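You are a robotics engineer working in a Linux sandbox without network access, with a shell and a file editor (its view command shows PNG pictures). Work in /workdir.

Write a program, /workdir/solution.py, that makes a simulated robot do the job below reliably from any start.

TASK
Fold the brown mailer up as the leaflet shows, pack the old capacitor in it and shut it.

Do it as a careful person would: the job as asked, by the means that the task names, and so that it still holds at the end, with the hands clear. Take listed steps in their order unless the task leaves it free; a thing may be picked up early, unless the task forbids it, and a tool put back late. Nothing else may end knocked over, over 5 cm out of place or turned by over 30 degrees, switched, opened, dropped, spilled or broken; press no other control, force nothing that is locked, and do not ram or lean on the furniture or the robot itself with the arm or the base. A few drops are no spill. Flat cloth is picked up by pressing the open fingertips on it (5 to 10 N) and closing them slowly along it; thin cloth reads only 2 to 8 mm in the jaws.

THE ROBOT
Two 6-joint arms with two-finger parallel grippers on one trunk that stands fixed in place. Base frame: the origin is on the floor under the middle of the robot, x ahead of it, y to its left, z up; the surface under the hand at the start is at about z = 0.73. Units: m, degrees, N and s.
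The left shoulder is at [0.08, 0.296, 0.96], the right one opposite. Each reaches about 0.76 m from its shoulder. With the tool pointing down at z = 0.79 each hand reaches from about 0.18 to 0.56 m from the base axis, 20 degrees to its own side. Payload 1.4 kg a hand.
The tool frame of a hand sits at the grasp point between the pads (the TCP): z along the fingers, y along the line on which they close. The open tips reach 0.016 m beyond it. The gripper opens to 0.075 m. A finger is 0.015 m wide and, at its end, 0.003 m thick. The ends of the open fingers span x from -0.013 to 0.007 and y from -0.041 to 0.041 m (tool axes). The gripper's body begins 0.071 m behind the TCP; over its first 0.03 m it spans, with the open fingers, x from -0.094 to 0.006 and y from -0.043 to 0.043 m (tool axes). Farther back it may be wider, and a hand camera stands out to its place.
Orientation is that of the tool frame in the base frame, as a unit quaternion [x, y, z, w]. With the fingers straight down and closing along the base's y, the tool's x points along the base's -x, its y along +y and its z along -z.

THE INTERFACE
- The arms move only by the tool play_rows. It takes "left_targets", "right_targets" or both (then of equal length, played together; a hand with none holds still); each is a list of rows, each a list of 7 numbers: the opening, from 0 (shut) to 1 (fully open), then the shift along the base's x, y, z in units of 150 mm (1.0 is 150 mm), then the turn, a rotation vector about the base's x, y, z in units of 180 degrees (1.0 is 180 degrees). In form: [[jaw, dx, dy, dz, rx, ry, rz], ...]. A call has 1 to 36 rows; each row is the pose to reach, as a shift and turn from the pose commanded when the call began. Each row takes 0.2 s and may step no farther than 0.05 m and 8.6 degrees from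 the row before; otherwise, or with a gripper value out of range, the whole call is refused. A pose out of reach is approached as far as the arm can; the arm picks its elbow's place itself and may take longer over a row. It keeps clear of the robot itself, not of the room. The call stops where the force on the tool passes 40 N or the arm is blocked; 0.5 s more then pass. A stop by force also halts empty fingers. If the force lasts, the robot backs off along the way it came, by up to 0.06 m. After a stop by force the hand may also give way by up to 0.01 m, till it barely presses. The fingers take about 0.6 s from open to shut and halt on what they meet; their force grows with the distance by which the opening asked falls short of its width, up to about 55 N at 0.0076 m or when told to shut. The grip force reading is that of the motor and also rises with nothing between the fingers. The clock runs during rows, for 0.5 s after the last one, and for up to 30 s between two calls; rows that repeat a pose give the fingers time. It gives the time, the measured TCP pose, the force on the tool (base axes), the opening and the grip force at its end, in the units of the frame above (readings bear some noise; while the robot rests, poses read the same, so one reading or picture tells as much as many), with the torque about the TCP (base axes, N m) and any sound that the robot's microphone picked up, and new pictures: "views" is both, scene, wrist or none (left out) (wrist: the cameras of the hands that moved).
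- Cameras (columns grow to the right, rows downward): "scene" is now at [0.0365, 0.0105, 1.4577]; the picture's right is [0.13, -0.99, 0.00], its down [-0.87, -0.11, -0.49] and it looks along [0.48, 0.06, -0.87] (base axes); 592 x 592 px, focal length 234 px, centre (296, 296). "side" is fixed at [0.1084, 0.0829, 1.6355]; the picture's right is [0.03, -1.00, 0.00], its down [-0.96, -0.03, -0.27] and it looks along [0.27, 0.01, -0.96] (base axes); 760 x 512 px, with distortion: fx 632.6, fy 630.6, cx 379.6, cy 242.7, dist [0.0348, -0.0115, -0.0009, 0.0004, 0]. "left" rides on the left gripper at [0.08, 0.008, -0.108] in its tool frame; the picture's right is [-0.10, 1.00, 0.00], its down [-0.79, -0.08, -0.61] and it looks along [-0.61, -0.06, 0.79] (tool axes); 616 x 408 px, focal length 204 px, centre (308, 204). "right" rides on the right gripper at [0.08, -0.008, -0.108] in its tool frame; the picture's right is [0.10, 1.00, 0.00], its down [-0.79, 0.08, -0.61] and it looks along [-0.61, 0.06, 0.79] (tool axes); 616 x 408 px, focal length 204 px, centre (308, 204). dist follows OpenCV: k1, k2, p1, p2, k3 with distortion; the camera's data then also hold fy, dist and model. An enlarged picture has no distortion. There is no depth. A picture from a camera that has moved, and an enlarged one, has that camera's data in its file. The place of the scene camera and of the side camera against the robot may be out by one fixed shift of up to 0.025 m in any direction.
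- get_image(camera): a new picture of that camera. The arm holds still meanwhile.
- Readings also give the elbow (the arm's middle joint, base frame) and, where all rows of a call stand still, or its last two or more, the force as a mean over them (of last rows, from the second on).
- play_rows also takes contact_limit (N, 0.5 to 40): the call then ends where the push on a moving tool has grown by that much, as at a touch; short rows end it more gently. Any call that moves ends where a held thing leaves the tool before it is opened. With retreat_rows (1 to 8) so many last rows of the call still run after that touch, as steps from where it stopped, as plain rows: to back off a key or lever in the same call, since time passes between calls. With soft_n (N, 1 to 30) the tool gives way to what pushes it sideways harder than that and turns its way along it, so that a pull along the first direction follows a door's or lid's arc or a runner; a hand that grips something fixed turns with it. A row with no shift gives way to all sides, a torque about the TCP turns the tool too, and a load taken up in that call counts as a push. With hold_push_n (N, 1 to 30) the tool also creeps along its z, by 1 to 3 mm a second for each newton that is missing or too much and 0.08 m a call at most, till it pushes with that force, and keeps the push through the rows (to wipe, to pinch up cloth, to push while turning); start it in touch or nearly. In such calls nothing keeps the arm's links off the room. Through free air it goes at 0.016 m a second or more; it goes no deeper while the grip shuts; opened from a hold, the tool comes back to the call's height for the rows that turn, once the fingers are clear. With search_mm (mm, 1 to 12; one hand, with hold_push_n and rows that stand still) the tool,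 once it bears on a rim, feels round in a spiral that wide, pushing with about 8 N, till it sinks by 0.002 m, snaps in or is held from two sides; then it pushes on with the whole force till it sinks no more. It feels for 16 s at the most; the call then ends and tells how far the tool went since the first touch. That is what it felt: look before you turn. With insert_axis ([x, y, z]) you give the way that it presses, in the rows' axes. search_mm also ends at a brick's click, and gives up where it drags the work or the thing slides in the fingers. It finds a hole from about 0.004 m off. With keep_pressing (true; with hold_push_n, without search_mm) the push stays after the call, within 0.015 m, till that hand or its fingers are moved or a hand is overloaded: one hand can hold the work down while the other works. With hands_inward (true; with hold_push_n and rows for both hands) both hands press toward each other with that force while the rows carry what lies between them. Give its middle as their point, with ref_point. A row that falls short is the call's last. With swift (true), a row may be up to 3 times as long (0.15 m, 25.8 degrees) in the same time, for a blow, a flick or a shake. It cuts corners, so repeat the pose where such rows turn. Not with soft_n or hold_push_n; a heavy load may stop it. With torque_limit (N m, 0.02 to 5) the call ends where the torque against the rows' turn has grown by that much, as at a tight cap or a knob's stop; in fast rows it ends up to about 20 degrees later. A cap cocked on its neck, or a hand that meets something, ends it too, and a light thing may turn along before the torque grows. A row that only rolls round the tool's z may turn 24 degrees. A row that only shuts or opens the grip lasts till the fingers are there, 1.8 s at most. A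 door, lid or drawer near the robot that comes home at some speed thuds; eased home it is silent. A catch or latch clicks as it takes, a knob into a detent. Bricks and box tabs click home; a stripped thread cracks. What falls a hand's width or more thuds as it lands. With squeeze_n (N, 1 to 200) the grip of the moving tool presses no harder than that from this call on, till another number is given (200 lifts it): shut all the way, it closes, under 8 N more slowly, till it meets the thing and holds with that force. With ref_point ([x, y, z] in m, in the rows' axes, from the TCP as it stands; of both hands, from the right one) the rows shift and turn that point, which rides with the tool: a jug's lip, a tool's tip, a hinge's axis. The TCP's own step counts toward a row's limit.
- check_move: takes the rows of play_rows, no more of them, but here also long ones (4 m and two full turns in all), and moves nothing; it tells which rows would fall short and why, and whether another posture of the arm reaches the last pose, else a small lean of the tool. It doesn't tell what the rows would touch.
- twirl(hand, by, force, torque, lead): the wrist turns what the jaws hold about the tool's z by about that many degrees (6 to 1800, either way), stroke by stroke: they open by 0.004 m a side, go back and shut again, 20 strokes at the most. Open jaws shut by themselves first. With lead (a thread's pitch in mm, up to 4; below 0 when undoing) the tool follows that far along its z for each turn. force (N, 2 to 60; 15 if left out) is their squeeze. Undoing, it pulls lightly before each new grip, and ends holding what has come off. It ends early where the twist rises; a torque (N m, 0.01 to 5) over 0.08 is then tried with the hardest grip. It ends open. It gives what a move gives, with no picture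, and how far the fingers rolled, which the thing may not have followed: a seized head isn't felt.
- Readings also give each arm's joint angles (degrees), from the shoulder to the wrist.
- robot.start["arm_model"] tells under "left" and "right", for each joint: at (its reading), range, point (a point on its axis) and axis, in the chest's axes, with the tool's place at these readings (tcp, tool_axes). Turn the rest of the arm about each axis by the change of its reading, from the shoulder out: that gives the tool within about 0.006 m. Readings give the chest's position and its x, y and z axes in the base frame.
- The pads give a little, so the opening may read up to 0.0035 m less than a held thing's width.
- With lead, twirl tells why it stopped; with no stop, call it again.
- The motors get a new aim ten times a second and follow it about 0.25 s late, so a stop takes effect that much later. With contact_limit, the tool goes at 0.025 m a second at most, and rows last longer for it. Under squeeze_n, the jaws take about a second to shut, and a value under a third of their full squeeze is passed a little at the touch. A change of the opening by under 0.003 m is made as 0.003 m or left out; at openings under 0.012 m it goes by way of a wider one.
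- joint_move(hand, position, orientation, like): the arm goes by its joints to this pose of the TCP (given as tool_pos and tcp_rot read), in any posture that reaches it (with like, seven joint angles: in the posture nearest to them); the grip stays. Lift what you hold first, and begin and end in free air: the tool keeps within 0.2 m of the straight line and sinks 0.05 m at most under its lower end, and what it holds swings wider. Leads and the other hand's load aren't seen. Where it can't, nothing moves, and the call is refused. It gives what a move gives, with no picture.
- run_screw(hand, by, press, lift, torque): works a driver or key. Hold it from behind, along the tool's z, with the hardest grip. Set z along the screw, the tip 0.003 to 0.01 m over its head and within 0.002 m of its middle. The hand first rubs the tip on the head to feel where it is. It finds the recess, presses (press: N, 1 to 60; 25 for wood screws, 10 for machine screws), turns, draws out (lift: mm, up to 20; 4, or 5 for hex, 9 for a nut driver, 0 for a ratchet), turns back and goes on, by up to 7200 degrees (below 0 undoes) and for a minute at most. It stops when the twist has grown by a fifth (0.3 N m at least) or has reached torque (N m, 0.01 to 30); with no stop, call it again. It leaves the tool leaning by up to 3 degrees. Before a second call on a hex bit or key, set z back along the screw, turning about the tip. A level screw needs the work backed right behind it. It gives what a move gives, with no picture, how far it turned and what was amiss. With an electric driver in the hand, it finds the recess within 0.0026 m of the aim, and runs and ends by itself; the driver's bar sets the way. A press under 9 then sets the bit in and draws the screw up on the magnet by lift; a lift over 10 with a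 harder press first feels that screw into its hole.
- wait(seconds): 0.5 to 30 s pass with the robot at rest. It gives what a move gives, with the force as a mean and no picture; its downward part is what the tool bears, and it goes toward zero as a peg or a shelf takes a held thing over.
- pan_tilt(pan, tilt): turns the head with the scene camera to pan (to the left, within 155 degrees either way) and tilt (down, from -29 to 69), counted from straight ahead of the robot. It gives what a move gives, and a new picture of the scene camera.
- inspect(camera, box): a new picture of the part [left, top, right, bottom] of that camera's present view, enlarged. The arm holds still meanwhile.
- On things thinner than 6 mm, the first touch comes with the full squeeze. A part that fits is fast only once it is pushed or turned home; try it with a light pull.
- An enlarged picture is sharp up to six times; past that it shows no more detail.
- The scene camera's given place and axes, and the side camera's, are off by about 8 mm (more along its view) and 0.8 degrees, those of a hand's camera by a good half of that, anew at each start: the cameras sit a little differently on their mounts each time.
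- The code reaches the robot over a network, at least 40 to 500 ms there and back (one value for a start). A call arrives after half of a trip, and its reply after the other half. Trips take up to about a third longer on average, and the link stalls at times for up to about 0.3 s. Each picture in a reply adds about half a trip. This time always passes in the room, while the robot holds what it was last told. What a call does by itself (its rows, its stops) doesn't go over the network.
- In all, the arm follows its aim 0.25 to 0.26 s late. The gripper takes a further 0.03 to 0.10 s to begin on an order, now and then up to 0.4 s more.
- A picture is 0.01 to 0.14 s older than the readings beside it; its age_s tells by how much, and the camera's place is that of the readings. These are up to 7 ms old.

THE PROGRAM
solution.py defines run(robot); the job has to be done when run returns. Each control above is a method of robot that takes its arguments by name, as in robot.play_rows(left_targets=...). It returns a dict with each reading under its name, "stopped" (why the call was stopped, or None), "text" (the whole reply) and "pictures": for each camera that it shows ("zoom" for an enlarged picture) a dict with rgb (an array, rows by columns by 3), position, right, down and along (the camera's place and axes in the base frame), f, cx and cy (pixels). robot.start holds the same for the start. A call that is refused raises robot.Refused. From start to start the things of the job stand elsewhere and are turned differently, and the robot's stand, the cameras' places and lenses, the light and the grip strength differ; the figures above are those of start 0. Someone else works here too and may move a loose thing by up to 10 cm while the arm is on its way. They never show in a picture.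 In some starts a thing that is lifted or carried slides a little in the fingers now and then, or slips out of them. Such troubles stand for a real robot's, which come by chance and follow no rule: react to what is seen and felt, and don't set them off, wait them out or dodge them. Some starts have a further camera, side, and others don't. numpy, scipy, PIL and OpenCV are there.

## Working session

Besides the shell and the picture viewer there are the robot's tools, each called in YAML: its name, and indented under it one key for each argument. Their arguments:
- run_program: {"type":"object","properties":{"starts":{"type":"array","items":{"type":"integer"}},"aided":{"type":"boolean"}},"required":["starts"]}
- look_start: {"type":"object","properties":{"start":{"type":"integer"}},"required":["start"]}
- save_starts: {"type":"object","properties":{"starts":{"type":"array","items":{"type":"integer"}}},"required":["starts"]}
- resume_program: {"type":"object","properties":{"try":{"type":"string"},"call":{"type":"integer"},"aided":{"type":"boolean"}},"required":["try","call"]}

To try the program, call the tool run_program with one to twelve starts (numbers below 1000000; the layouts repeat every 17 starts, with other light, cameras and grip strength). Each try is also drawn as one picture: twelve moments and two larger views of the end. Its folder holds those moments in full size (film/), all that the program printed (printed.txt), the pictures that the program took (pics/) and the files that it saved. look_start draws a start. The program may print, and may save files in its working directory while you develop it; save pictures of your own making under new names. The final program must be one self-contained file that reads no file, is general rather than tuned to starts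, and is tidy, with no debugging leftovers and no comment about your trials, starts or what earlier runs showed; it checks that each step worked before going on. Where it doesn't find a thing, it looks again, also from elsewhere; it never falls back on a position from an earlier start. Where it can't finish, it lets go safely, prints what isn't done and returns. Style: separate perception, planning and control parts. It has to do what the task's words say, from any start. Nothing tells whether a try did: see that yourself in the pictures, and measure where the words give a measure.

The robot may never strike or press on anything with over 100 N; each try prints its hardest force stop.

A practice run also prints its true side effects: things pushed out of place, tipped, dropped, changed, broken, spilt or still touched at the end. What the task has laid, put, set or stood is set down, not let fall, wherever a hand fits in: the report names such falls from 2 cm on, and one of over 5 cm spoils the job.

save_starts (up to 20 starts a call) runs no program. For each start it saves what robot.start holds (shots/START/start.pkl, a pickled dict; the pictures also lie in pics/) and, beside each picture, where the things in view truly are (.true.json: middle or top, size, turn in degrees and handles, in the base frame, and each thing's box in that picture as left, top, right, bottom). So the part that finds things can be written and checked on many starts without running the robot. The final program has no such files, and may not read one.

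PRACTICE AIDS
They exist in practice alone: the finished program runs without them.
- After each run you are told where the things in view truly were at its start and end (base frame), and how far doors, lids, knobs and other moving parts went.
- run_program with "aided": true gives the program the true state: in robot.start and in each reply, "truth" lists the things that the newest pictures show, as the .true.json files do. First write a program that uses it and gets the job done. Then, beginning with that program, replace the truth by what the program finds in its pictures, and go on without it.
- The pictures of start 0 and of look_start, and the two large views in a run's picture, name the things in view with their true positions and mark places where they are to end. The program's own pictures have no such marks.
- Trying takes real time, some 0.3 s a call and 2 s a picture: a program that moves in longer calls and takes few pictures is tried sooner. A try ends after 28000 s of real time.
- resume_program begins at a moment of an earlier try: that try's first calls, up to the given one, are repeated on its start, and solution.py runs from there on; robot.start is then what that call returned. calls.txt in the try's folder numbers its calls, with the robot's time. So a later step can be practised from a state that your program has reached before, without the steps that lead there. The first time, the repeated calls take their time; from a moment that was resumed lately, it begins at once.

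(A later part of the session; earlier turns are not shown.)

```bash
cd /workdir && cat dev/core.py dev/box.py
```

```text
import re, time, pickle
import numpy as np, cv2
from scipy.spatial.transform import Rotation
np.set_printoptions(precision=3, suppress=True, linewidth=200)
HANDS = ('left', 'right')
X, Y, UP = np.eye(3)
DOWN = np.diag([-1., 1, -1])
OPEN = 75.
def vec(*a): return np.array(a, float)
def sind(a): return np.sin(np.radians(a))
def cosd(a): return np.cos(np.radians(a))
def norm(v): return float(np.linalg.norm(v))
def spin(a, t):
    x, y, z = a; c, s = np.cos(t), np.sin(t); C = 1 - c
    return np.array([[c+x*x*C, x*y*C-z*s, x*z*C+y*s], [x*y*C+z*s, c+y*y*C, y*z*C-x*s], [x*z*C-y*s, y*z*C+x*s, c+z*z*C]])
def expm(v):
    t = norm(v); return np.eye(3) if t < 1e-12 else spin(np.asarray(v) / t, t)
def logm(R):
    v = vec(R[2, 1]-R[1, 2], R[0, 2]-R[2, 0], R[1, 0]-R[0, 1]) / 2; s = norm(v); c = (np.trace(R) - 1) / 2
    if s < 1e-4 and c < 0: return Rotation.from_matrix(R).as_rotvec()
    return v if s < 1e-9 else v / s * np.arctan2(s, c)
def Rx(d): return spin(X, np.radians(d))
def Ry(d): return spin(Y, np.radians(d))
def Rz(d): return spin(UP, np.radians(d))
def cross(a, b):
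    return np.stack([a[..., 1]*b[..., 2]-a[..., 2]*b[..., 1], a[..., 2]*b[..., 0]-a[..., 0]*b[..., 2], a[..., 0]*b[..., 1]-a[..., 1]*b[..., 0]], -1)
def project(c, P):
    d = np.asarray(P, float) - np.asarray(c['position']) * 1000; z = d @ c['along']
    return np.stack([d @ c['right'] / z * c['f'] + c['cx'], d @ c['down'] / z * c['f'] + c['cy']], -1)
def fmt(v, n=0): return ','.join(f'{x + 0:.{n}f}'.replace('-0', '0') if abs(x) < .5 and n == 0 else f'{x:.{n}f}' for x in v)
class Failed(Exception): pass
class Chain:
    USED = [0, 1, 3, 4, 5, 6]
    def __init__(s, start, h):
        m = start['arm_model'][h]; U = s.USED
        o = vec(0, 0, round(start['chest position'][2], 3))
        s.at = np.radians(m['at'])[U]; s.lim = np.radians(m['range'])[U]
        s.pt = (np.array(m['point'])[U] + o) * 1000; s.ax = np.array(m['axis'])[U]; s.ax /= np.linalg.norm(s.ax, axis=1)[:, None]
        s.tcp = (np.array(m['tcp']) + o) * 1000
        u, _, vt = np.linalg.svd(np.array(m['tool_axes']).T); s.R = u @ vt
    def links(s, q):
        R = np.eye(3); t = np.zeros(3); P = []; A = []
        for i in range(6):
            P.append(R @ s.pt[i] + t); A.append(R @ s.ax[i])
            Ri = spin(s.ax[i], q[i] - s.at[i]); t = t + R @ (s.pt[i] - Ri @ s.pt[i]); R = R @ Ri
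        return R @ s.tcp + t, R @ s.R, np.array(P), np.array(A)
    def fk(s, q): return s.links(q)[:2]
    def fk_many(s, Q):
        R = np.eye(3); t = np.zeros((3, 1))
        for i in range(6):
            Ri = Rotation.from_rotvec((Q[:, i:i + 1] - s.at[i]) * s.ax[i]).as_matrix(); t = t + R @ (s.pt[i] - Ri @ s.pt[i])[..., None]; R = R @ Ri
        return R @ s.tcp + t[..., 0], R @ s.R
    def ik(s, p, R, q, it=40, clip=True):
        q = np.array(q, float)
        for _ in range(it):
            p1, R1, P, A = s.links(q); e = np.r_[p - p1, 200 * logm(R @ R1.T)]
            if norm(e) < 0.02: break
            J = np.vstack([cross(A, p1 - P).T, 200 * A.T])
            d = np.linalg.solve(J.T @ J + 10 * np.eye(6), J.T @ e)
            q = q + d * min(1, 0.5 / np.abs(d).max())
            if clip: q = np.clip(q, s.lim[:, 0], s.lim[:, 1])
        return q, norm(e)
class Key:
    """p: where the tool point `at` (x, side, z) is to be; side -1/+1 is a finger's inner face, 0 the middle"""
    def __init__(s, p=None, R=None, w=None, F=None, at=None, M=None, bite=0.):
        s.p = None if p is None else np.asarray(p, float); s.R = R; s.w = w; s.F = None if F is None else np.asarray(F, float); s.at = at
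        s.M = None if M is None else np.asarray(M, float); s.bite = bite
    def offset(s, at=None):
        x, side, z = at or s.at; return vec(x, side * s.w / 2, z)
    def tcp(s): return s.p - s.R @ s.offset()
    def point(s, at): return s.tcp() + s.R @ s.offset(at)
TIP = (0, 0, 16)
ZERO = np.zeros(3)
def fill(start, keys, step=25, turn=6):
    out = []; a = start
    for k in keys:
        at = k.at or a.at; p0 = a.point(at)
        b = Key(p0 if k.p is None else k.p, a.R if k.R is None else k.R, a.w if k.w is None else k.w, a.F if k.F is None else k.F, at, a.M if k.M is None else k.M, k.bite)
        v = logm(b.R @ a.R.T)
        n = int(np.ceil(max(1, norm(b.p - p0) / step, np.degrees(norm(v)) / turn, norm(b.F - a.F) / 4, abs(b.w - a.w) / (step * 2)) - 1e-6))
        for t in np.arange(1, n + 1) / n:
            out.append(Key(p0 + (b.p - p0) * t, expm(v * t) @ a.R, a.w + (b.w - a.w) * t, a.F + (b.F - a.F) * t, at, a.M + (b.M - a.M) * t, b.bite))
        a = b
    return out
class Arm:
    KP = vec(80, 80, 80, 10, 10, 10); FLEX = np.radians([.08, .08, .08, .65, .65, .65]); BIAS = np.radians([0, -.12, 0, 0, 0, 0])
    def __init__(s, start, h):
        s.h = h; s.K = Chain(start, h); s.off = np.zeros(6); s.adrift = False; s.read(start); s.jaw = min(OPEN, s.opening); s.resync()
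    def read(s, r):
        h = s.h
        s.q = s.K.ik(np.array(r[h + '_tool_pos']) * 1000, Rotation.from_quat(r[h + '_tcp_rot']).as_matrix(), np.radians(r[h + '_joint angles'])[Chain.USED], it=3, clip=False)[0]
        s.opening = r[h + '_opening'] * 1000
    def resync(s):
        s.qc = s.q.copy(); s.goal = s.q + s.off; s.slip = np.zeros(6); p, R = s.K.fk(s.goal); s.key = Key(p, R, s.jaw, ZERO, (0, 0, 0), ZERO)
    def inward(s, p):
        d = (s.K.pt[0] - p) * vec(1, 1, 0); return .7 * (d / norm(d) + UP)
    def lead(s, r):
        """how far the joints' aim lies ahead of them, told by the motors' force reading"""
        p, R, P, A = s.K.links(s.q)
        return -(cross(A, p - P) @ r[s.h + '_wrist_force'] / 1000 + A @ r[s.h + '_ft_torque']) / s.KP
    def torque(s): return s.KP * (s.qc - s.q - s.BIAS)
    def joints(s): return s.q + s.off - s.FLEX * s.torque()
    def now(s):
        p, R = s.K.fk(s.joints()); return Key(p, R, s.opening, ZERO, (0, 0, 0), ZERO)
    def band(s, p):
        return np.radians([.3, .6 + 3e-3 * (np.hypot(*(p - s.K.pt[0])[:2]) - 330), .55, .45, .5, .5])
    def force(s, at=TIP):
        p, R, P, A = s.K.links(s.joints()); wt = 1 / (s.band(p) * s.KP)
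        return np.linalg.lstsq(cross(A, s.now().point(at) - P) / 1000 * wt[:, None], s.torque() * wt, rcond=None)[0]
    def commands(s, rows):
        out = []; q = s.goal; slip = s.slip
        for k in rows:
            q1, e = s.K.ik(k.tcp(), k.R, q, clip=False)
            dq = q1 - q; slip = slip + (np.sign(dq) - slip) * np.minimum(1, abs(dq) / np.radians(0.15)); q = q1
            p, R, P, A = s.K.links(q); tau = (cross(A, k.p - P) @ k.F + (0 if k.M is None else A @ k.M)) / 1000
            qc = q - s.off + s.BIAS + s.band(p) * slip + tau * (1 / s.KP + s.FLEX)
            if e > 1 or (qc < s.K.lim[:, 0]).any() or (qc > s.K.lim[:, 1]).any(): raise Failed(f'{s.h} hand cannot reach {k.p.round()} e={e:.0f} {np.degrees(qc).round()}')
            out.append((qc, q, slip, k))
        return out
class Frame:
    def __init__(s, t=ZERO, yaw=0.): s.t = np.asarray(t, float); s.yaw = yaw; s.R = Rz(yaw)
    def out(s, p): return s.t + np.asarray(p, float) @ s.R.T
    def into(s, p): return (np.asarray(p, float) - s.t) @ s.R
    def inverse(s): return Frame(s.into(ZERO), -s.yaw)
    def key(s, k):
        f = lambda v: None if v is None else s.R @ v
        return Key(None if k.p is None else s.out(k.p), f(k.R), k.w, f(k.F), k.at, f(k.M), k.bite)
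class Bot:
    def __init__(s, robot):
        s.r = robot; s.last = dict(robot.start); s.A = {h: Arm(robot.start, h) for h in HANDS}; s.f = Frame(); s.T = {}; s.pics = {}; s.note(robot.start)
    def note(s, r):
        s.last = {**s.last, **r}; s.pics.update(r.get('pictures') or {})
        if 'left_joint angles' in r:
            for a in s.A.values(): a.read(r)
        for t in r.get('truth', []): s.T[t['name'].replace('brown mailer', '').strip()] = t
        return r
    def jm(s, h, p, R):
        a = s.A[h]; q, e = a.K.ik(np.asarray(p, float), R, a.goal); pc, Rc = a.K.fk(q - a.off)
        s.note(s.r.joint_move(hand=h, position=(pc / 1000).tolist(), orientation=Rotation.from_matrix(Rc).as_quat().tolist(), like=np.insert(np.degrees(q - a.off), 2, 0).tolist()))
        a.adrift = False; a.qc = q - a.off; a.goal = q; a.slip = np.zeros(6); a.key = Key(p, R, a.jaw, ZERO, (0, 0, 0), ZERO)
    def send(s, C, **kw):
        n = max(map(len, C.values())); todo = [{h: v[min(i, len(v) - 1)] for h, v in C.items()} for i in range(n)]
        while todo:
            # split steps that the robot would refuse
            prev = {h: s.A[h].qc for h in C}; batch = []
            while todo and len(batch) < 36:
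                row = todo[0]; big = 0
                for h in C:
                    (p0, R0), (p1, R1) = s.A[h].K.fk(prev[h]), s.A[h].K.fk(row[h][0])
                    big = max(big, norm(p1 - p0) / 48, np.degrees(norm(logm(R1 @ R0.T))) / 8.3)
                if big > 1: row = {h: (prev[h] + (row[h][0] - prev[h]) / np.ceil(big * 1.1),) + row[h][1:] for h in C}
                else: todo.pop(0)
                batch.append(row); prev = {h: row[h][0] for h in C}
            args = {}
            for h in C:
                a = s.A[h]; p0, R0 = a.K.fk(a.qc); args[h + '_targets'] = rows = []
                for row in batch:
                    p, R = a.K.fk(row[h][0]); k = row[h][3]
                    rows.append([float(np.clip((k.w - k.bite) / OPEN, 0, 1))] + np.r_[(p - p0) / 150, logm(R @ R0.T) / np.pi].tolist())
            r = s.note(s.r.play_rows(**args, **kw))
            extra = [l for l in r['text'].split('\n') if l and not l.startswith(('stops so', 'left_', 'right_', 'chest', 'head', 'time', 'left joints', 'right joints'))]
            if 'click' in r['text']: print('  CLICK')
            if extra: print('  NOTE', [e[:70] if 'left the tool' not in e else 'lt' for e in extra])
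            if globals().get('WATCH'): s.show('      .', quiet=True)
            done = len(batch)
            if r['stopped']:
                m = re.search(r'row (\d+)', r['stopped']); done = int(m.group(1)) if m else done
            for h in C:
                a = s.A[h]; a.qc, a.goal, a.slip, a.key = batch[done - 1][h]; a.jaw = a.key.w
            if r['stopped']:
                if 'left the tool' in r['stopped']:
                    r = s.note(s.r.wait(seconds=.5))
                    for h in C: a = s.A[h]; a.qc = a.q + a.lead(r); a.adrift = True
                    todo = batch[done - 1:] + todo; continue
                for h in C: s.A[h].resync()
                raise Failed(r['stopped'])
            if any('out of reach' in l or 'would meet' in l for l in extra): raise Failed('short')
        return r
    def settle(s, h, tol=1.2, tries=2, gain=.9):
        """make up for what the arm falls short of its last key"""
        a = s.A[h]
        for _ in range(tries):
            if norm(a.now().point(a.key.at) - a.key.p) < tol: break
            step = gain * (a.goal - a.joints()); s.send({h: [(a.qc + step, a.goal, a.slip, a.key)] * 2})
    def plan(s, h, keys, step=25, turn=6): return s.A[h].commands(fill(s.A[h].key, [s.f.key(k) for k in keys], step, turn))
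    def go(s, h, *keys, step=25, turn=6, **kw): return s.send({h: s.plan(h, keys, step, turn)}, **kw)
    def go2(s, plans, step=25, turn=6, **kw): return s.send({h: s.plan(h, k, step, turn) for h, k in plans.items()}, **kw)
    def tip(s, h, at=TIP): return s.f.into(s.A[h].now().point(at))
    def axes(s, h): return s.f.R.T @ s.A[h].now().R
    def ang(s, *names): return [s.T[n]['now'] if n in s.T else None for n in names]
    def true_frame(s):
        """floor pose from the truth's hinge pivots"""
        t = s.T['']; c = np.array(t['centre']) * 1000; return Frame(vec(c[0], c[1], 730), t['yaw'])
    def show(s, tag, h=None, quiet=False):
        o = tag
        if h:
            a = s.A[h]; p = s.tip(h, a.key.at); o += f' p {fmt(p)} e {fmt(p - s.f.into(a.key.p))} F {fmt(s.f.R.T @ a.force(a.key.at))}' + (f' w {a.opening:.0f}' if a.opening > .6 else '')
        now = {n: t['now'] for n, t in sorted(s.T.items()) if 'now' in t}; was = s.__dict__.setdefault('shown', {})
        o += ' | ' + ' '.join(f"{''.join(w[0] for w in n.split())}={a:.0f}" for n, a in now.items() if abs(a - was.get(n, 0)) > 1.5)
        was.update({n: a for n, a in now.items() if abs(a - was.get(n, 0)) > 1.5})
        t = s.T['']; d = s.f.into(np.array(t['centre']) * 1000); dy = (t['yaw'] - s.f.yaw + 180) % 360 - 180
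        if norm(d[:2]) > 1.5 or abs(dy) > 1.2 or t['tilt'] > 1: o += f" box {d[0]:.0f},{d[1]:.0f},{d[2]:.0f} y{dy:.0f} t{t['tilt']}"
        if not quiet or '=' in o: print(o + f" @{s.last['time_s']:.0f}")
    def look(s, size=150, c=(0, 0, 30), cam='scene'):
        pic = s.pics[cam]; u = project(pic, s.f.out(c)); w = size * pic['f'] / 750
        return s.note(s.r.inspect(camera=cam, box=[int(u[0] - w), int(u[1] - w), int(u[0] + w), int(u[1] + w)]))
def grip(head, lean=0., beta=0., flip=1):
    """jaws close along `head`; lean>0: the hand's top goes toward `head`; beta tilts it along the hinge"""
    return Rz(head) @ Ry(lean) @ Rx(beta) @ DOWN @ Rz(90 * flip)
def setup(robot, home=True):
    B = Bot(robot); B.A['left'].off = np.radians([-0.07, 0.64, -0.34, 0.25, 0.56, -0.46]); B.A['right'].off = np.radians([-0.33, -1.03, 2.23, -3.0, -0.2, 3.0])
    for a in B.A.values(): a.resync()
    B.f = Frame([408, -46, 730], -96.2)
    if home: B.jm('left', vec(330, 200, 920), DOWN); B.jm('right', vec(330, -280, 920), DOWN)
    return B
TABLE = 730.
def mirrored(half): return half + [(-x, y) for x, y in half[::-1]]
def panel_table():
    """name -> (parent, point on the crease, direction from the crease into the panel, outline), all on the flat blank"""
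    T = {'floor': (None, None, None, mirrored([(93.3, -54), (93.3, 54)])),
         'front': ('floor', (0, -54), (0, -1), mirrored([(0.1, -95), (5.5, -96.3), (9.3, -100), (10.6, -105.2), (90, -105.2), (90, -54)])),
         'back': ('floor', (0, 54), (0, 1), mirrored([(90, 54), (90, 105)])),
         'lid': ('back', (0, 105), (0, 1), mirrored([(82.5, 105), (82.5, 209.8)])),
         'tuck': ('lid', (0, 209.8), (0, 1), mirrored([(78, 209.8), (78, 233), (76.3, 241.4), (71.6, 248.6), (64.4, 253.3), (56, 255)]))}
    ear = [(90, 57.5), (136, 57.5), (140, 62), (140, 88), (115.5, 102.3), (90, 103.5)]
    for s in (1, -1):
        for name, parent, x, pts in (
                ('front ear', 'front', 90, [(x, -y) for x, y in ear[::-1]]), ('back ear', 'back', 90, ear),
                ('outer', 'floor', 93.3, [(93.3, -55.5), (144.3, -55.5), (144.3, 55.5), (93.3, 55.5)]),
                ('top', ('outer', s), 144.3, [(144.3, -52), (151.2, -52), (151.2, 52), (144.3, 52)]),
                ('inner', ('top', s), 151.2, [(151.2, -52), (201, -49), (201, -38), (204, -37), (204, -20), (201, -19), (201, 19), (204, 20), (204, 37), (201, 38), (201, 49), (151.2, 52)]),
                ('wing', 'lid', 81.7, [(81.7, 108), (92, 110), (103, 119.5), (115, 135), (124.5, 152), (124.5, 188), (81.7, 203)])):
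            T[name, s] = (parent, (s * x, 0), (s, 0), [(s * a, b) for a, b in pts][::s])
    return T
PANELS = panel_table()
CREASES = [n for n in PANELS if n != 'floor']
def placements(angles):
    """name -> (R, t) that takes a flat-blank point (z = 0 at mid-thickness) into the box frame"""
    out = {}
    for name, (parent, at, way, _) in PANELS.items():
        if parent is None: out[name] = (np.eye(3), vec(0, 0, 1.5)); continue
        R, t = out[parent]; c = vec(*at, 0); Q = spin(vec(way[1], -way[0], 0), np.radians(angles.get(name, 0)))
        out[name] = (R @ Q, t + R @ (c - Q @ c))
    return out
def panel_cloud(outline, step=7):
    P = np.array(outline, float); pts = []
    for a, b in zip(P, np.roll(P, -1, 0)):
        n = int(np.ceil(norm(b - a) / step)); pts += [a + (b - a) * k / n for k in range(n)]
    lo, hi = P.min(0), P.max(0)
    pts += [(x, y) for x in np.arange(lo[0] + 6, hi[0], 12) for y in np.arange(lo[1] + 6, hi[1], 12) if cv2.pointPolygonTest(P.astype('f4'), (x, y), False) > 0]
    return np.c_[np.array(pts), np.zeros(len(pts))]
CLOUDS = {n: panel_cloud(v[3]) for n, v in PANELS.items()}
def box_cloud(angles, names=None):
    return np.vstack([CLOUDS[n] @ R.T + t for n, (R, t) in placements(angles).items() if names is None or n in names])
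def hand_gap(P, w, tip=-100.):
    """rough distance from points in the tool frame to the hand; fingers count only behind z = -tip"""
    x, y, z = P[..., 0], abs(P[..., 1]), P[..., 2]; u = 16 - z
    thick = np.minimum(3 + np.maximum(0.13 * u, 3.5 + 0.43 * (u - 27)), 25)
    side = np.maximum(7 + 0.8 * u, 48 + 1.84 * (u - 51))
    finger = np.max([x - 6, (-x - side) * np.where(u > 51, .48, .78), -x - 94, w / 2 - y, y - w / 2 - thick, -u, u - 87, tip - u], 0)
    body = np.max([x - 6, -x - 94, y - 47, z + 71, -z - 103], 0)
    motor = np.maximum(np.hypot(x + 44, y) - 36, np.maximum(z + 100, -z - 200))
    stalk = np.max([x - 90, -x, y - 14, z + 103, -z - 130], 0)
    camera = np.sqrt((x - 86) ** 2 + y ** 2 + (z + 116) ** 2) - 26
    return np.min([finger, body, motor, stalk, camera], 0)
def hand_balls():
    """(x, y, z, radius) that cover the hand behind the fingers"""
    B = [(x, y, -86, 17) for x in (-80, -44, -8) for y in (-33, 0, 33)] + [(-44, 0, z, 36) for z in (-125, -165)] + [(x, 0, -116, 14) for x in (15, 40, 60)] + [(86, 0, -116, 24)]
    return np.array(B + [(-8, 0, -15, 14), (-20, 0, -42, 26), (-65, 0, -62, 22)], float)
BALLS = hand_balls()
class Reach:
    """closed-form kinematics for many poses at once"""
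    def __init__(s, K):
        P, q = K.pt, K.at; s.base = P[0].copy(); s.base[2] = P[1][2]; s.lim = np.degrees(K.lim)
        s.r0 = np.hypot(*(P[1] - P[0])[:2]); s.l1 = norm(P[2] - P[1]); s.l2 = norm(P[3] - P[2])
        W = P[4] + K.ax[4] * ((P[5] - P[4]) @ K.ax[4]); s.l3 = norm(W - P[3]); s.w = (W - K.tcp) @ K.R
        d = P[3] - P[2]; s.bend = q[1] + q[2] - np.arctan2(np.hypot(d[0], d[1]), d[2]); s.side = np.sign(K.ax[0][2])
    def solve(s, p, R):
        W = p + R @ s.w; d = W - s.base; q1 = np.arctan2(d[:, 1], d[:, 0]); o = 0 * q1
        r = np.stack([np.cos(q1), np.sin(q1), o], 1); t = np.stack([-np.sin(q1), np.cos(q1), o], 1); z = R[:, :, 2]
        phi = np.arctan2((z * r).sum(1), z[:, 2]) % (2 * np.pi); q5 = np.arccos(np.clip((z * t).sum(1), -1, 1))
        e = r * np.sin(phi)[:, None] + UP * np.cos(phi)[:, None]; x0 = r * np.cos(phi)[:, None] - UP * np.sin(phi)[:, None]
        q6 = np.arctan2((R[:, :, 0] * cross(z, x0)).sum(1), (R[:, :, 0] * x0).sum(1))
        J4 = W - s.l3 * e; a = ((J4 - s.base) * r).sum(1) - s.r0; b = J4[:, 2] - s.base[2]; D = np.hypot(a, b)
        g = np.arccos(np.clip((D ** 2 - s.l1 ** 2 - s.l2 ** 2) / (2 * s.l1 * s.l2), -1, 1))
        q2 = np.arctan2(a, b) - np.arctan2(s.l2 * np.sin(g), s.l1 + s.l2 * np.cos(g)); q3 = g + s.bend
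        q = np.degrees(np.stack([s.side * q1, q2, q3, phi - q2 - q3, np.pi / 2 + s.side * (q5 - np.pi / 2), s.side * q6], 1))
        margin = np.minimum(np.minimum(q - s.lim[:, 0], s.lim[:, 1] - q).min(1), (s.l1 + s.l2 - 12 - D) / 3)
        margin = np.minimum(margin, 68 - abs(q[:, 4] - 90))
        E = s.base + r * (s.r0 + s.l1 * np.sin(q2))[:, None] + UP * (s.l1 * np.cos(q2))[:, None]
        n = r * -np.cos(phi)[:, None] + UP * np.sin(phi)[:, None]
        arm = np.stack([E + (J4 - E) * k for k in (0, .25, .5, .75, 1)] + [W + 45 * n], 1)
        hand = p[:, None] + BALLS[:, :3] @ R.transpose(0, 2, 1)
        return q, margin, np.concatenate([hand, arm], 1)
    def jacobian(s, q, p, R, tip):
        """the tip's speed for each joint"""
        a = np.radians(q[:, 0]) * s.side; q2 = np.radians(q[:, 1:2]); phi = np.radians(q[:, 1:4].sum(1))[:, None]
        r = np.stack([np.cos(a), np.sin(a), 0 * a], 1); t = cross(UP, r); W = p + R @ s.w; S = s.base + s.r0 * r
        e = r * np.sin(phi) + UP * np.cos(phi); n = r * np.cos(phi) - UP * np.sin(phi)
        joints = [(s.base, s.side * UP), (S, t), (S + s.l1 * (r * np.sin(q2) + UP * np.cos(q2)), t), (W - s.l3 * e, t), (W, s.side * n), (W, s.side * R[:, :, 2])]
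        return np.stack([cross(axis, tip - point) for point, axis in joints], 1)
RADII = np.r_[BALLS[:, 3], 50, 45, 45, 42, 42, 38]
def poses(keys, frame):
    return frame.out(np.array([k.tcp() for k in keys])), frame.R @ np.array([k.R for k in keys])
def room_gap(C):
    """clearance of the arm's balls from the table and from the robot's own platform"""
    n = len(BALLS) - 3; table = (C[:, :n, 2] - RADII[:n]).min(1) - TABLE
    d = np.maximum(np.stack([C[..., 0] - 150, C[..., 2] - 895], -1), 0)
    return table, (np.linalg.norm(d, axis=-1) - RADII).min(1)
def arms_gap(A, B):
    return (np.linalg.norm(A[:, :, None] - B[:, None], axis=-1) - RADII[:, None] - RADII).min((1, 2))
```

```bash
cd /workdir && cat dev/ops.py
```

```text
class Push:
    """one hand (hold) presses the box on the table, the other goes through the stages; a stage is a list of (key, box angles)"""
    def __init__(s, hand, hold, angles): s.hand = hand; s.hold = hold; s.angles = angles; s.stages = {}
    def add(s, stage, key, state): s.stages.setdefault(stage, []).append((key, {**s.angles, **state}))
    def touch(s, stage, state, panel, spot, R, force=0., gap=0., back=0., up=0., face=1):
        key = touch({**s.angles, **state}, panel, spot, R, force, gap, face); key.p = key.p - back * R[:, 2] + up * UP
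        key.p[2] = max(key.p[2], 4 - (FINGERS @ R.T)[:, 2].min()); s.add(stage, key, state); return key
def steps(a, b, size): return np.linspace(a, b, int(abs(b - a) / size) + 2)[1:]
def holder(pose, z, force, s=1):
    x, y, *tilt = pose; return press_key((s * x, y, z), blend([(0, *tilt)], 0, s), force)
HAND = {1: 'right', -1: 'left'}
TILTS = {
 'back': dict(x=-8, knots=[(0, 332, 41, 37), (46, 293, 33, 42), (90, 300, 25, 35), (155, 305, 25, 30)], hold=(-135, -20, 311, -16, -48)),
 'back ear': dict(knots=[(0, 230, 32, -24), (90, 269, 29, -43), (150, 255, 24, -50)], hold=(-34, -7, 175, -32, -6)),
 'front ear': dict(knots=[(0, 346, 26, -16), (90, 232, 27, -31), (150, 193, 28, 7)], hold=(-48, 17, 276, -10, -36)),
 'side': dict(knots=[(0, 270, 32, -20), (90, 270, 24, -30), (180, 270, 26, -30)], hold=(-38, 2, 276, -15, -31)),
 'wing': dict(knots=[(0, 267, 44, -4), (90, 275, 32, -33), (150, 276, 29, -54)], hold=(-30, -2, 197, -28, -40)),
 'tuck': dict(x=-40, knots=[(30, 270, 25, 0), (120, 267, 25, -30), (175, 250, 25, -35)], hold=(-91, -27, 270, -35, -20))}
def raise_back(A, goal, T=TILTS['back']):
    """a fingertip under the tuck swings the lid up, slides down it onto the back wall and bends that over"""
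    P = Push('right', holder(T['hold'], 3, 15), A); a = A['back']; rest = sprung(goal)
    def at(stage, t, lid, panel, y, force=0., slide=0., **kw):
        state = {'back': t, 'lid': lid, 'tuck': A['tuck'] + 3.3 * force * (panel == 'tuck')}; k = P.touch(stage, state, panel, (T['x'], y), blend(T['knots'], t), force, **kw)
        k.F = k.F - slide * force * placements({**A, **state})[panel][0][:, 1]; return k
    out = lifted(at('lift', a, A['lid'], 'tuck', 242), 24, Y)
    P.add('in', lifted(out, 60, UP), {}); P.add('in', lifted(out, 8, UP), {}); P.add('in', out, {})
    for t in steps(a, 88, 12): at('lift', t, min(14, A['lid'] + t - a), 'tuck', 242, 2.3 * min(1, .5 + (t - a) / 30))
    for t, lid, force in ((74, 10, 1.5), (60, 6, .8), (46, 2, 0)): at('lift', t, lid, 'tuck', 242, force)
    for panel, y, gap in (('tuck', 242, 16), ('tuck', 214, 16), ('lid', 200, 12), ('lid', 195, 0)): at('shift', 46, 2, panel, y, gap=gap)
    for t, lid, y, force, slide in ((60, 6, 195, 1, 0), (74, 10, 195, 2, 0), (88, 9, 165, 3.4, .55), (100, 8, 135, 4, .55), (112, 5, 114, 5.3, .55)): at('push', t, lid, 'lid', y, force, slide)
    for t, y, force, slide in ((124, 99, 7, .55), (140, 97, 9, .2)): at('push', t, 3, 'back', y, force, slide)
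    for t, force in ((152, 12), (160, 16), (goal, 20), (goal, 22)): at('crease', t, min(3, 152 - t), 'back', 97, force)
    for t in steps(goal, rest + 8, 20): at('out', t, 3, 'back', 97, 7 * (t - rest) / (goal - rest))
    at('out', rest, 4, 'back', 96, gap=18); at('out', rest, 4, 'back', 96, gap=25, back=70)
    return P
def flap_push(A, name, goal, T=None):
    """a fingertip swings an ear or a wing round its upright crease"""
    kind, s = name; T = T or TILTS[kind]; a = A[name]; rest = sprung(goal) + 3
    spot, force, give, z = {'back ear': ((129, 72), 2, 0, 3), 'front ear': ((129, -72), 2, 0, 3), 'wing': ((111, 147), 5, 9, 35)}[kind]
    P = Push(HAND[s], holder(T['hold'], z, 14, s), A)
    def at(stage, t, load=0., **kw):
        P.touch(stage, {name: t, 'lid': A['lid'] + give * load * cosd(t)}, name, (s * spot[0], spot[1]), blend(T['knots'], t, s), force * load, **kw)
    at('in', a, gap=12, back=65); at('in', a, gap=12); at('in', a)
    for t in steps(a, goal, 15): at('push', t, min(1, .4 + (t - a) / 40))
    for t in steps(goal, rest, 20): at('out', t, .8 * (t - rest) / (goal - rest))
    at('out', rest, gap=12); at('out', rest, gap=12, back=65)
    return P
def nudge(A, wall, s=1):
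    """a fingertip sets a wall upright: the front wall itself, the back wall by a wing of the lid"""
    P = Push(HAND[s], side_hold(s), A); a = min(A[wall], 85)
    panel, spot, force, R = (('wing', s), (s * 108, 166), 1.5, aim(90 + s * 177, s * 44, -4)) if wall == 'back' else ('front', (s * 62, -94), 3, aim(90 + s * 250, s * 32, -18))
    def at(stage, t, force=0., **kw): P.touch(stage, {wall: t}, panel, spot, R, force, **kw)
    at('in', a - 8, gap=10, back=65); at('in', a - 8, gap=10); at('push', a); at('push', (a + 96) / 2, force * .7); at('push', 96, force); at('push', 96, force)
    at('out', 90); at('out', 88, gap=15); at('out', 88, gap=15, back=65)
    return P
SIDE=dict(hold=(-30, -9, 266, -21, -28),tilt=-30,y=-11)
def side_hold(s): return holder(SIDE['hold'], 3, 16, s)
def far_hold(A, s):
    if A['outer', -s] < 75: return holder((-116, -12, 270, -20, -27), 3, 16, s)
    R = across(s, -62, 0, -25); return Key(vec(-85 * s, -20, 59) + 12 * R[:, 2], R, 0., -16 * UP, TIP, ZERO)
def side_names(s): return [(n, s) for n in ('outer', 'top', 'inner')]
def across(s, lean, roll=0., tilt=-28): return Ry(s * lean) @ aim(270 + s * roll, 0, tilt)
def raise_side(A, s):
    """the jaws take the curled inner wall and stand the outer wall up by it"""
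    P = Push(HAND[s], side_hold(s), A); outer, top, inner = side_names(s); a = A[outer]; curl = A[top] + A[inner]; first = max(55, a + curl + 15)
    def at(stage, o, slope, force=0., w=0.):
        state = {outer: o, inner: slope - o - A[top]}; Q, t = placements({**A, **state})[inner]
        key = Key(t + Q @ vec(s * 176, -8, 0), across(s, 90 - slope, 0, -32), w, force * vec(-s * sind(o), 0, cosd(o)), TIP, ZERO); P.add(stage, key, state); return key
    Q, t = placements(A)[inner]; edge = t + Q @ vec(s * 204, -8, 0); R = across(s, 90 - first, 0, -32)
    low = vec(edge[0] + s * 10, -8, max(6, edge[2] - 22)); ready = Key(low + OPEN / 2 * vec(-s * sind(first), 0, cosd(first)), R, OPEN, ZERO, TIP, ZERO)
    for up in (70, 10, 0): P.add('in', lifted(ready, up, UP), {})
    for _ in range(3): at('pinch', a, first)
    for o in steps(a, 93, 15): at('push', o, first + (100 - first) * (o - a) / (93 - a), 2.6)
    at('out', 70, (150 + curl) / 2, 1); at('out', 50, 50 + curl); P.add('out', lifted(at('out', 50, 50 + curl, w=30), 55), {outer: 48})
    return P
class RollSide(Push):
    """the inner finger rolls the side over the ears and holds it there, while the outer finger swings onto the ridge and presses the tabs home"""
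    W = 50.; R = 30; CREASE = vec(91, 0, 58)
    def __init__(s, A, side):
        super().__init__(HAND[side], side_hold(side), A); s.s = side; outer, top, inner = s.names = side_names(side)
        s.at = (6, -side * np.sign(across(side, 0)[0, 1]), 16); a = A[outer]; curl = A[inner]; firm = curl + .7 * min(curl * .67 + 11, 35)
        def at(stage, o, t, i, lean, force=0., **kw):
            k = s.touch(stage, {outer: o, top: t, inner: i}, inner, (side * (151 + s.R), SIDE['y'] + 5), across(side, lean), force, **kw)
            k.w = s.W; k.at = (0,) + s.at[1:]
        for gap, back in ((10, 50), (10, 0), (2, 0)): at('in', a, A[top], curl, 26, gap=gap, back=back)
        for o in steps(a, 90, 15): u = (o - a) / (90 - a); at('push', o, A[top] + 7 * u, curl + (firm - curl) * u, 26, u * 3.3)
        for i in steps(firm, max(90, firm + 5), 12): at('roll', 90, A[top] + 10, i, 22, 4.2)
        for slope in (205, 222, 240): s.add('wipe', s.wipe(slope, 6), {outer: 90, top: 15, inner: slope - 105})
        for x, z, lean, w in ((76, 33, 3, 22), (81, 31, 0, 15), (81, 31, 0, 15), (81, 31, 0, 15), (83, 31, -6, 12), (85, 31, -12, 10), (85, 31, -16, 10)):
            s.add('squeeze' if lean >= 0 else 'rock', Key(vec(side * x, SIDE['y'], z), across(side, lean, 0, SIDE['tilt']), w, -5 * UP, s.at, ZERO, w), {outer: 90, top: 50, inner: 125})
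        for w in (12, 20, 35, 50): s.add('open', s.against(85, 37, w, -16), {})
        s.finish(85, 35); s.far = far_hold(A, side)
    def against(s, x, z, w, lean, roll=0.): return Key(vec(s.s * x, SIDE['y'], z), across(s.s, lean, roll, SIDE['tilt']), w, vec(7 * s.s, 0, 1), s.at, ZERO)
    def wipe(s, slope, force):
        along = vec(cosd(slope), 0, sind(slope)); normal = cross(along, Y); u = np.clip((slope - 190) / 50, 0, 1); m = vec(s.s, 1, 1)
        p = s.CREASE + s.R * along - 1.5 * normal + SIDE['y'] * Y
        return Key(p * m, across(s.s, 20 - 15 * u, 0, -28 + u * (SIDE['tilt'] + 28)), s.W, (force * normal + 1.5 * (1 - u) * along) * m, s.at, ZERO)
    def finish(s, x, z):
        """the last stages, for the inner fingertip resting on the wall at x, z"""
        for stage in ('turn', 'press', 'out'): s.stages.pop(stage, None)
        shut = dict(zip(s.names, (90, 90, 90))); tip = (6, -s.at[1], 16); w = np.clip((63 - z) / sind(-SIDE['tilt']), 44, 64)
        turn = np.degrees(np.arccos((91.5 - min(x, 85) + .1 * (63 - z)) / w))
        for u in (0, .33, .67, 1): last = s.against(x, z, w, -12 + 6 * u, turn * u); s.add('turn', last, shut)
        spot = last.point(tip); lever = last.p - spot
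        for z, side, force in ((59, 7, 2), (57, 5, 10), (55, 3, 20), (54, 2.5, 23), (54, 2, 26), (54, 3, 29), (54, 1.5, 30)):
            F = side * s.s * X; s.add('press', Key(vec(*spot[:2], z), last.R, w, F - force * UP, tip, cross(lever, F)), shut)
        for x, z in ((0, 54), (-8, 64), (-8, 125)): s.add('out', Key(vec(spot[0] + s.s * x, spot[1] - .5 * (z - 54), z), last.R, w, ZERO, tip, ZERO), shut)
def tuck_in(A, T=TILTS['tuck']):
    """a fingertip on the tuck brings the lid down, bends the tuck over the front wall's edge and steers it in behind the wall"""
    P = Push('right', holder(T['hold'], 56, 18), A); a, b = A['lid'], A['tuck']; r = 32
    def at(stage, lid, tuck, bend=0., shut=0., **kw):
        state = {'lid': lid, 'tuck': tuck}; k = P.touch(stage, state, 'tuck', (T['x'], 209.8 + r), blend(T['knots'], lid + tuck), bend / r, **kw)
        along = (shut - bend / r * (r + 105 * cosd(tuck))) / (105 * sind(tuck)); k.F = k.F + np.clip(along, -.3 * bend / r, .4 * bend / r) * placements({**A, **state})['tuck'][0][:, 1]
    at('in', a, b, gap=12, back=45); at('in', a, b, gap=12); at('in', a, b)
    for lid in steps(a, 84, 15): u = min(1, (lid - a) / 25); at('push', lid, b + 9 * u, 105 * u, 360 * u)
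    for lid, tuck, bend, shut in ((84, 52, 260, 340), (83, 64, 340, 330), (79, 77, 340, 300), (72, 89, 340, 240), (64, 98, 340, 170), (58, 106, 340, 120), (58, 112, 340, 120)): at('bend', lid, max(tuck, b + 9), bend, shut)
    for lid, tuck, bend, shut in ((62, 111, 330, 160), (66, 109, 320, 200), (70, 106, 300, 240)): at('enter', lid, tuck, bend, shut)
    at('out', 70, 101, 100, 100); at('out', 70, 101, gap=8); at('out', 70, 101, gap=8, back=60)
    return P
def track(B, h, keys, gain=.7, most=25, tag=None):
    """go through the keys one by one, making up for what the fingertip lags"""
    extra = ZERO
    for k in keys:
        B.go(h, Key(k.p + extra, k.R, k.w, k.F, k.at, k.M), step=12); lag = k.p - B.tip(h, k.at)
        if tag: B.show(f'   lag {fmt(lag)} x {fmt(extra)}')
        extra = extra + gain * lag; extra *= min(1, most / max(norm(extra), 1e-6))
def hold_on(B, h, key):
    light = Key(key.p - 2 * UP, key.R, key.w, ZERO, key.at); way = UP if key.p[2] > 40 else None
    travel(B, h, lifted(key, 90 if way is None else 40, way)); B.go(h, lifted(key, 8, way), lifted(key, 3, way), light, key, step=15)
def let_go(B, h):
    key = B.A[h].key; B.send({h: B.A[h].commands(fill(key, [lifted(key, 0), lifted(key, 90) if key.p[2] < TABLE + 40 else lifted(key, 40, UP)]))})
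def check(B, P):
    h = P.hand; o = HANDS[h == 'left']; out = {}
    for name, stage in P.stages.items():
        keys = [k for k, _ in stage]; q, m, C = loaded(B.A[h].reach, keys, B.f)
        out[name] = fmt([m.min(), room_gap(C)[0].min(), min(hand_gap((box_cloud(a) - k.tcp()) @ k.R, k.w, 34).min() for k, a in stage), arms_gap(C, loaded(B.A[o].reach, [P.far if name in ('rock', 'open', 'turn', 'press', 'out') and hasattr(P, 'far') else P.hold], B.f)[2]).min()])
    print('   check', out, 'hold', fmt([hand_gap((np.vstack([box_cloud(a) for st in P.stages.values() for _, a in st]) - P.hold.tcp()) @ P.hold.R, 0, 20).min()]))
def shut_jaws(B, h, most=8):
    for _ in range(5):
        if B.A[h].opening < most: return
        B.note(B.r.wait(seconds=.5))
def perform(B, P, tag='', each=0, held=False, keep=False, tracked=()):
    h = P.hand; o = HANDS[h == 'left']
    if globals().get('CHECK'): check(B, P)
    if not held: home(B, h); hold_on(B, o, P.hold)
    travel(B, h, P.stages['in'][0][0])
    for name in sorted(P.stages, key=lambda n: n != 'in'):
        if name == 'rock': let_go(B, o); hold_on(B, o, P.far); B.show(' far', h)
        if name == 'turn':
            up = 37
            for _ in range(4):
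                z = B.tip(h, P.at)[2]
                if z > 33.5: break
                up += 39 - z; B.go(h, P.against(85, up, 50, -16)); B.show('   up', h)
        if name == 'turn': p = B.tip(h, P.at); P.finish(abs(p[0]), p[2])
        keys = [k for k, _ in P.stages[name]]; n = 1 if name in ('press', 'crease') else each if each and name not in ('in', 'out') else len(keys)
        if name in tracked: track(B, h, keys, tag=each); keys = []
        for i in range(0, len(keys), n):
            if name == 'out' and globals().get('SNAP'): SNAP(B)
            r = B.go(h, *keys[i:i + n], step=12, **({'squeeze_n': {'pinch': 20, 'squeeze': 50}[name]} if name in ('pinch', 'squeeze') else {}))
            if i + n < len(keys): B.show(f'   {i + n}', h, quiet=True)
            if name == 'press' and 'click' in r['text']: break
        if name == 'pinch': shut_jaws(B, h)
        if name in ('in', 'push', 'shift') and name not in tracked: B.settle(h)
        if name not in ('in', 'out'): B.show(f' {tag} {name}', h)
    B.angles = P.stages['out'][-1][1]
    if not keep: home(B, h)
    if o and not keep: let_go(B, o); home(B, o)
    sense(B, () if keep else ('left', 'right', 'scene')); B.show(tag + ' done')
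```

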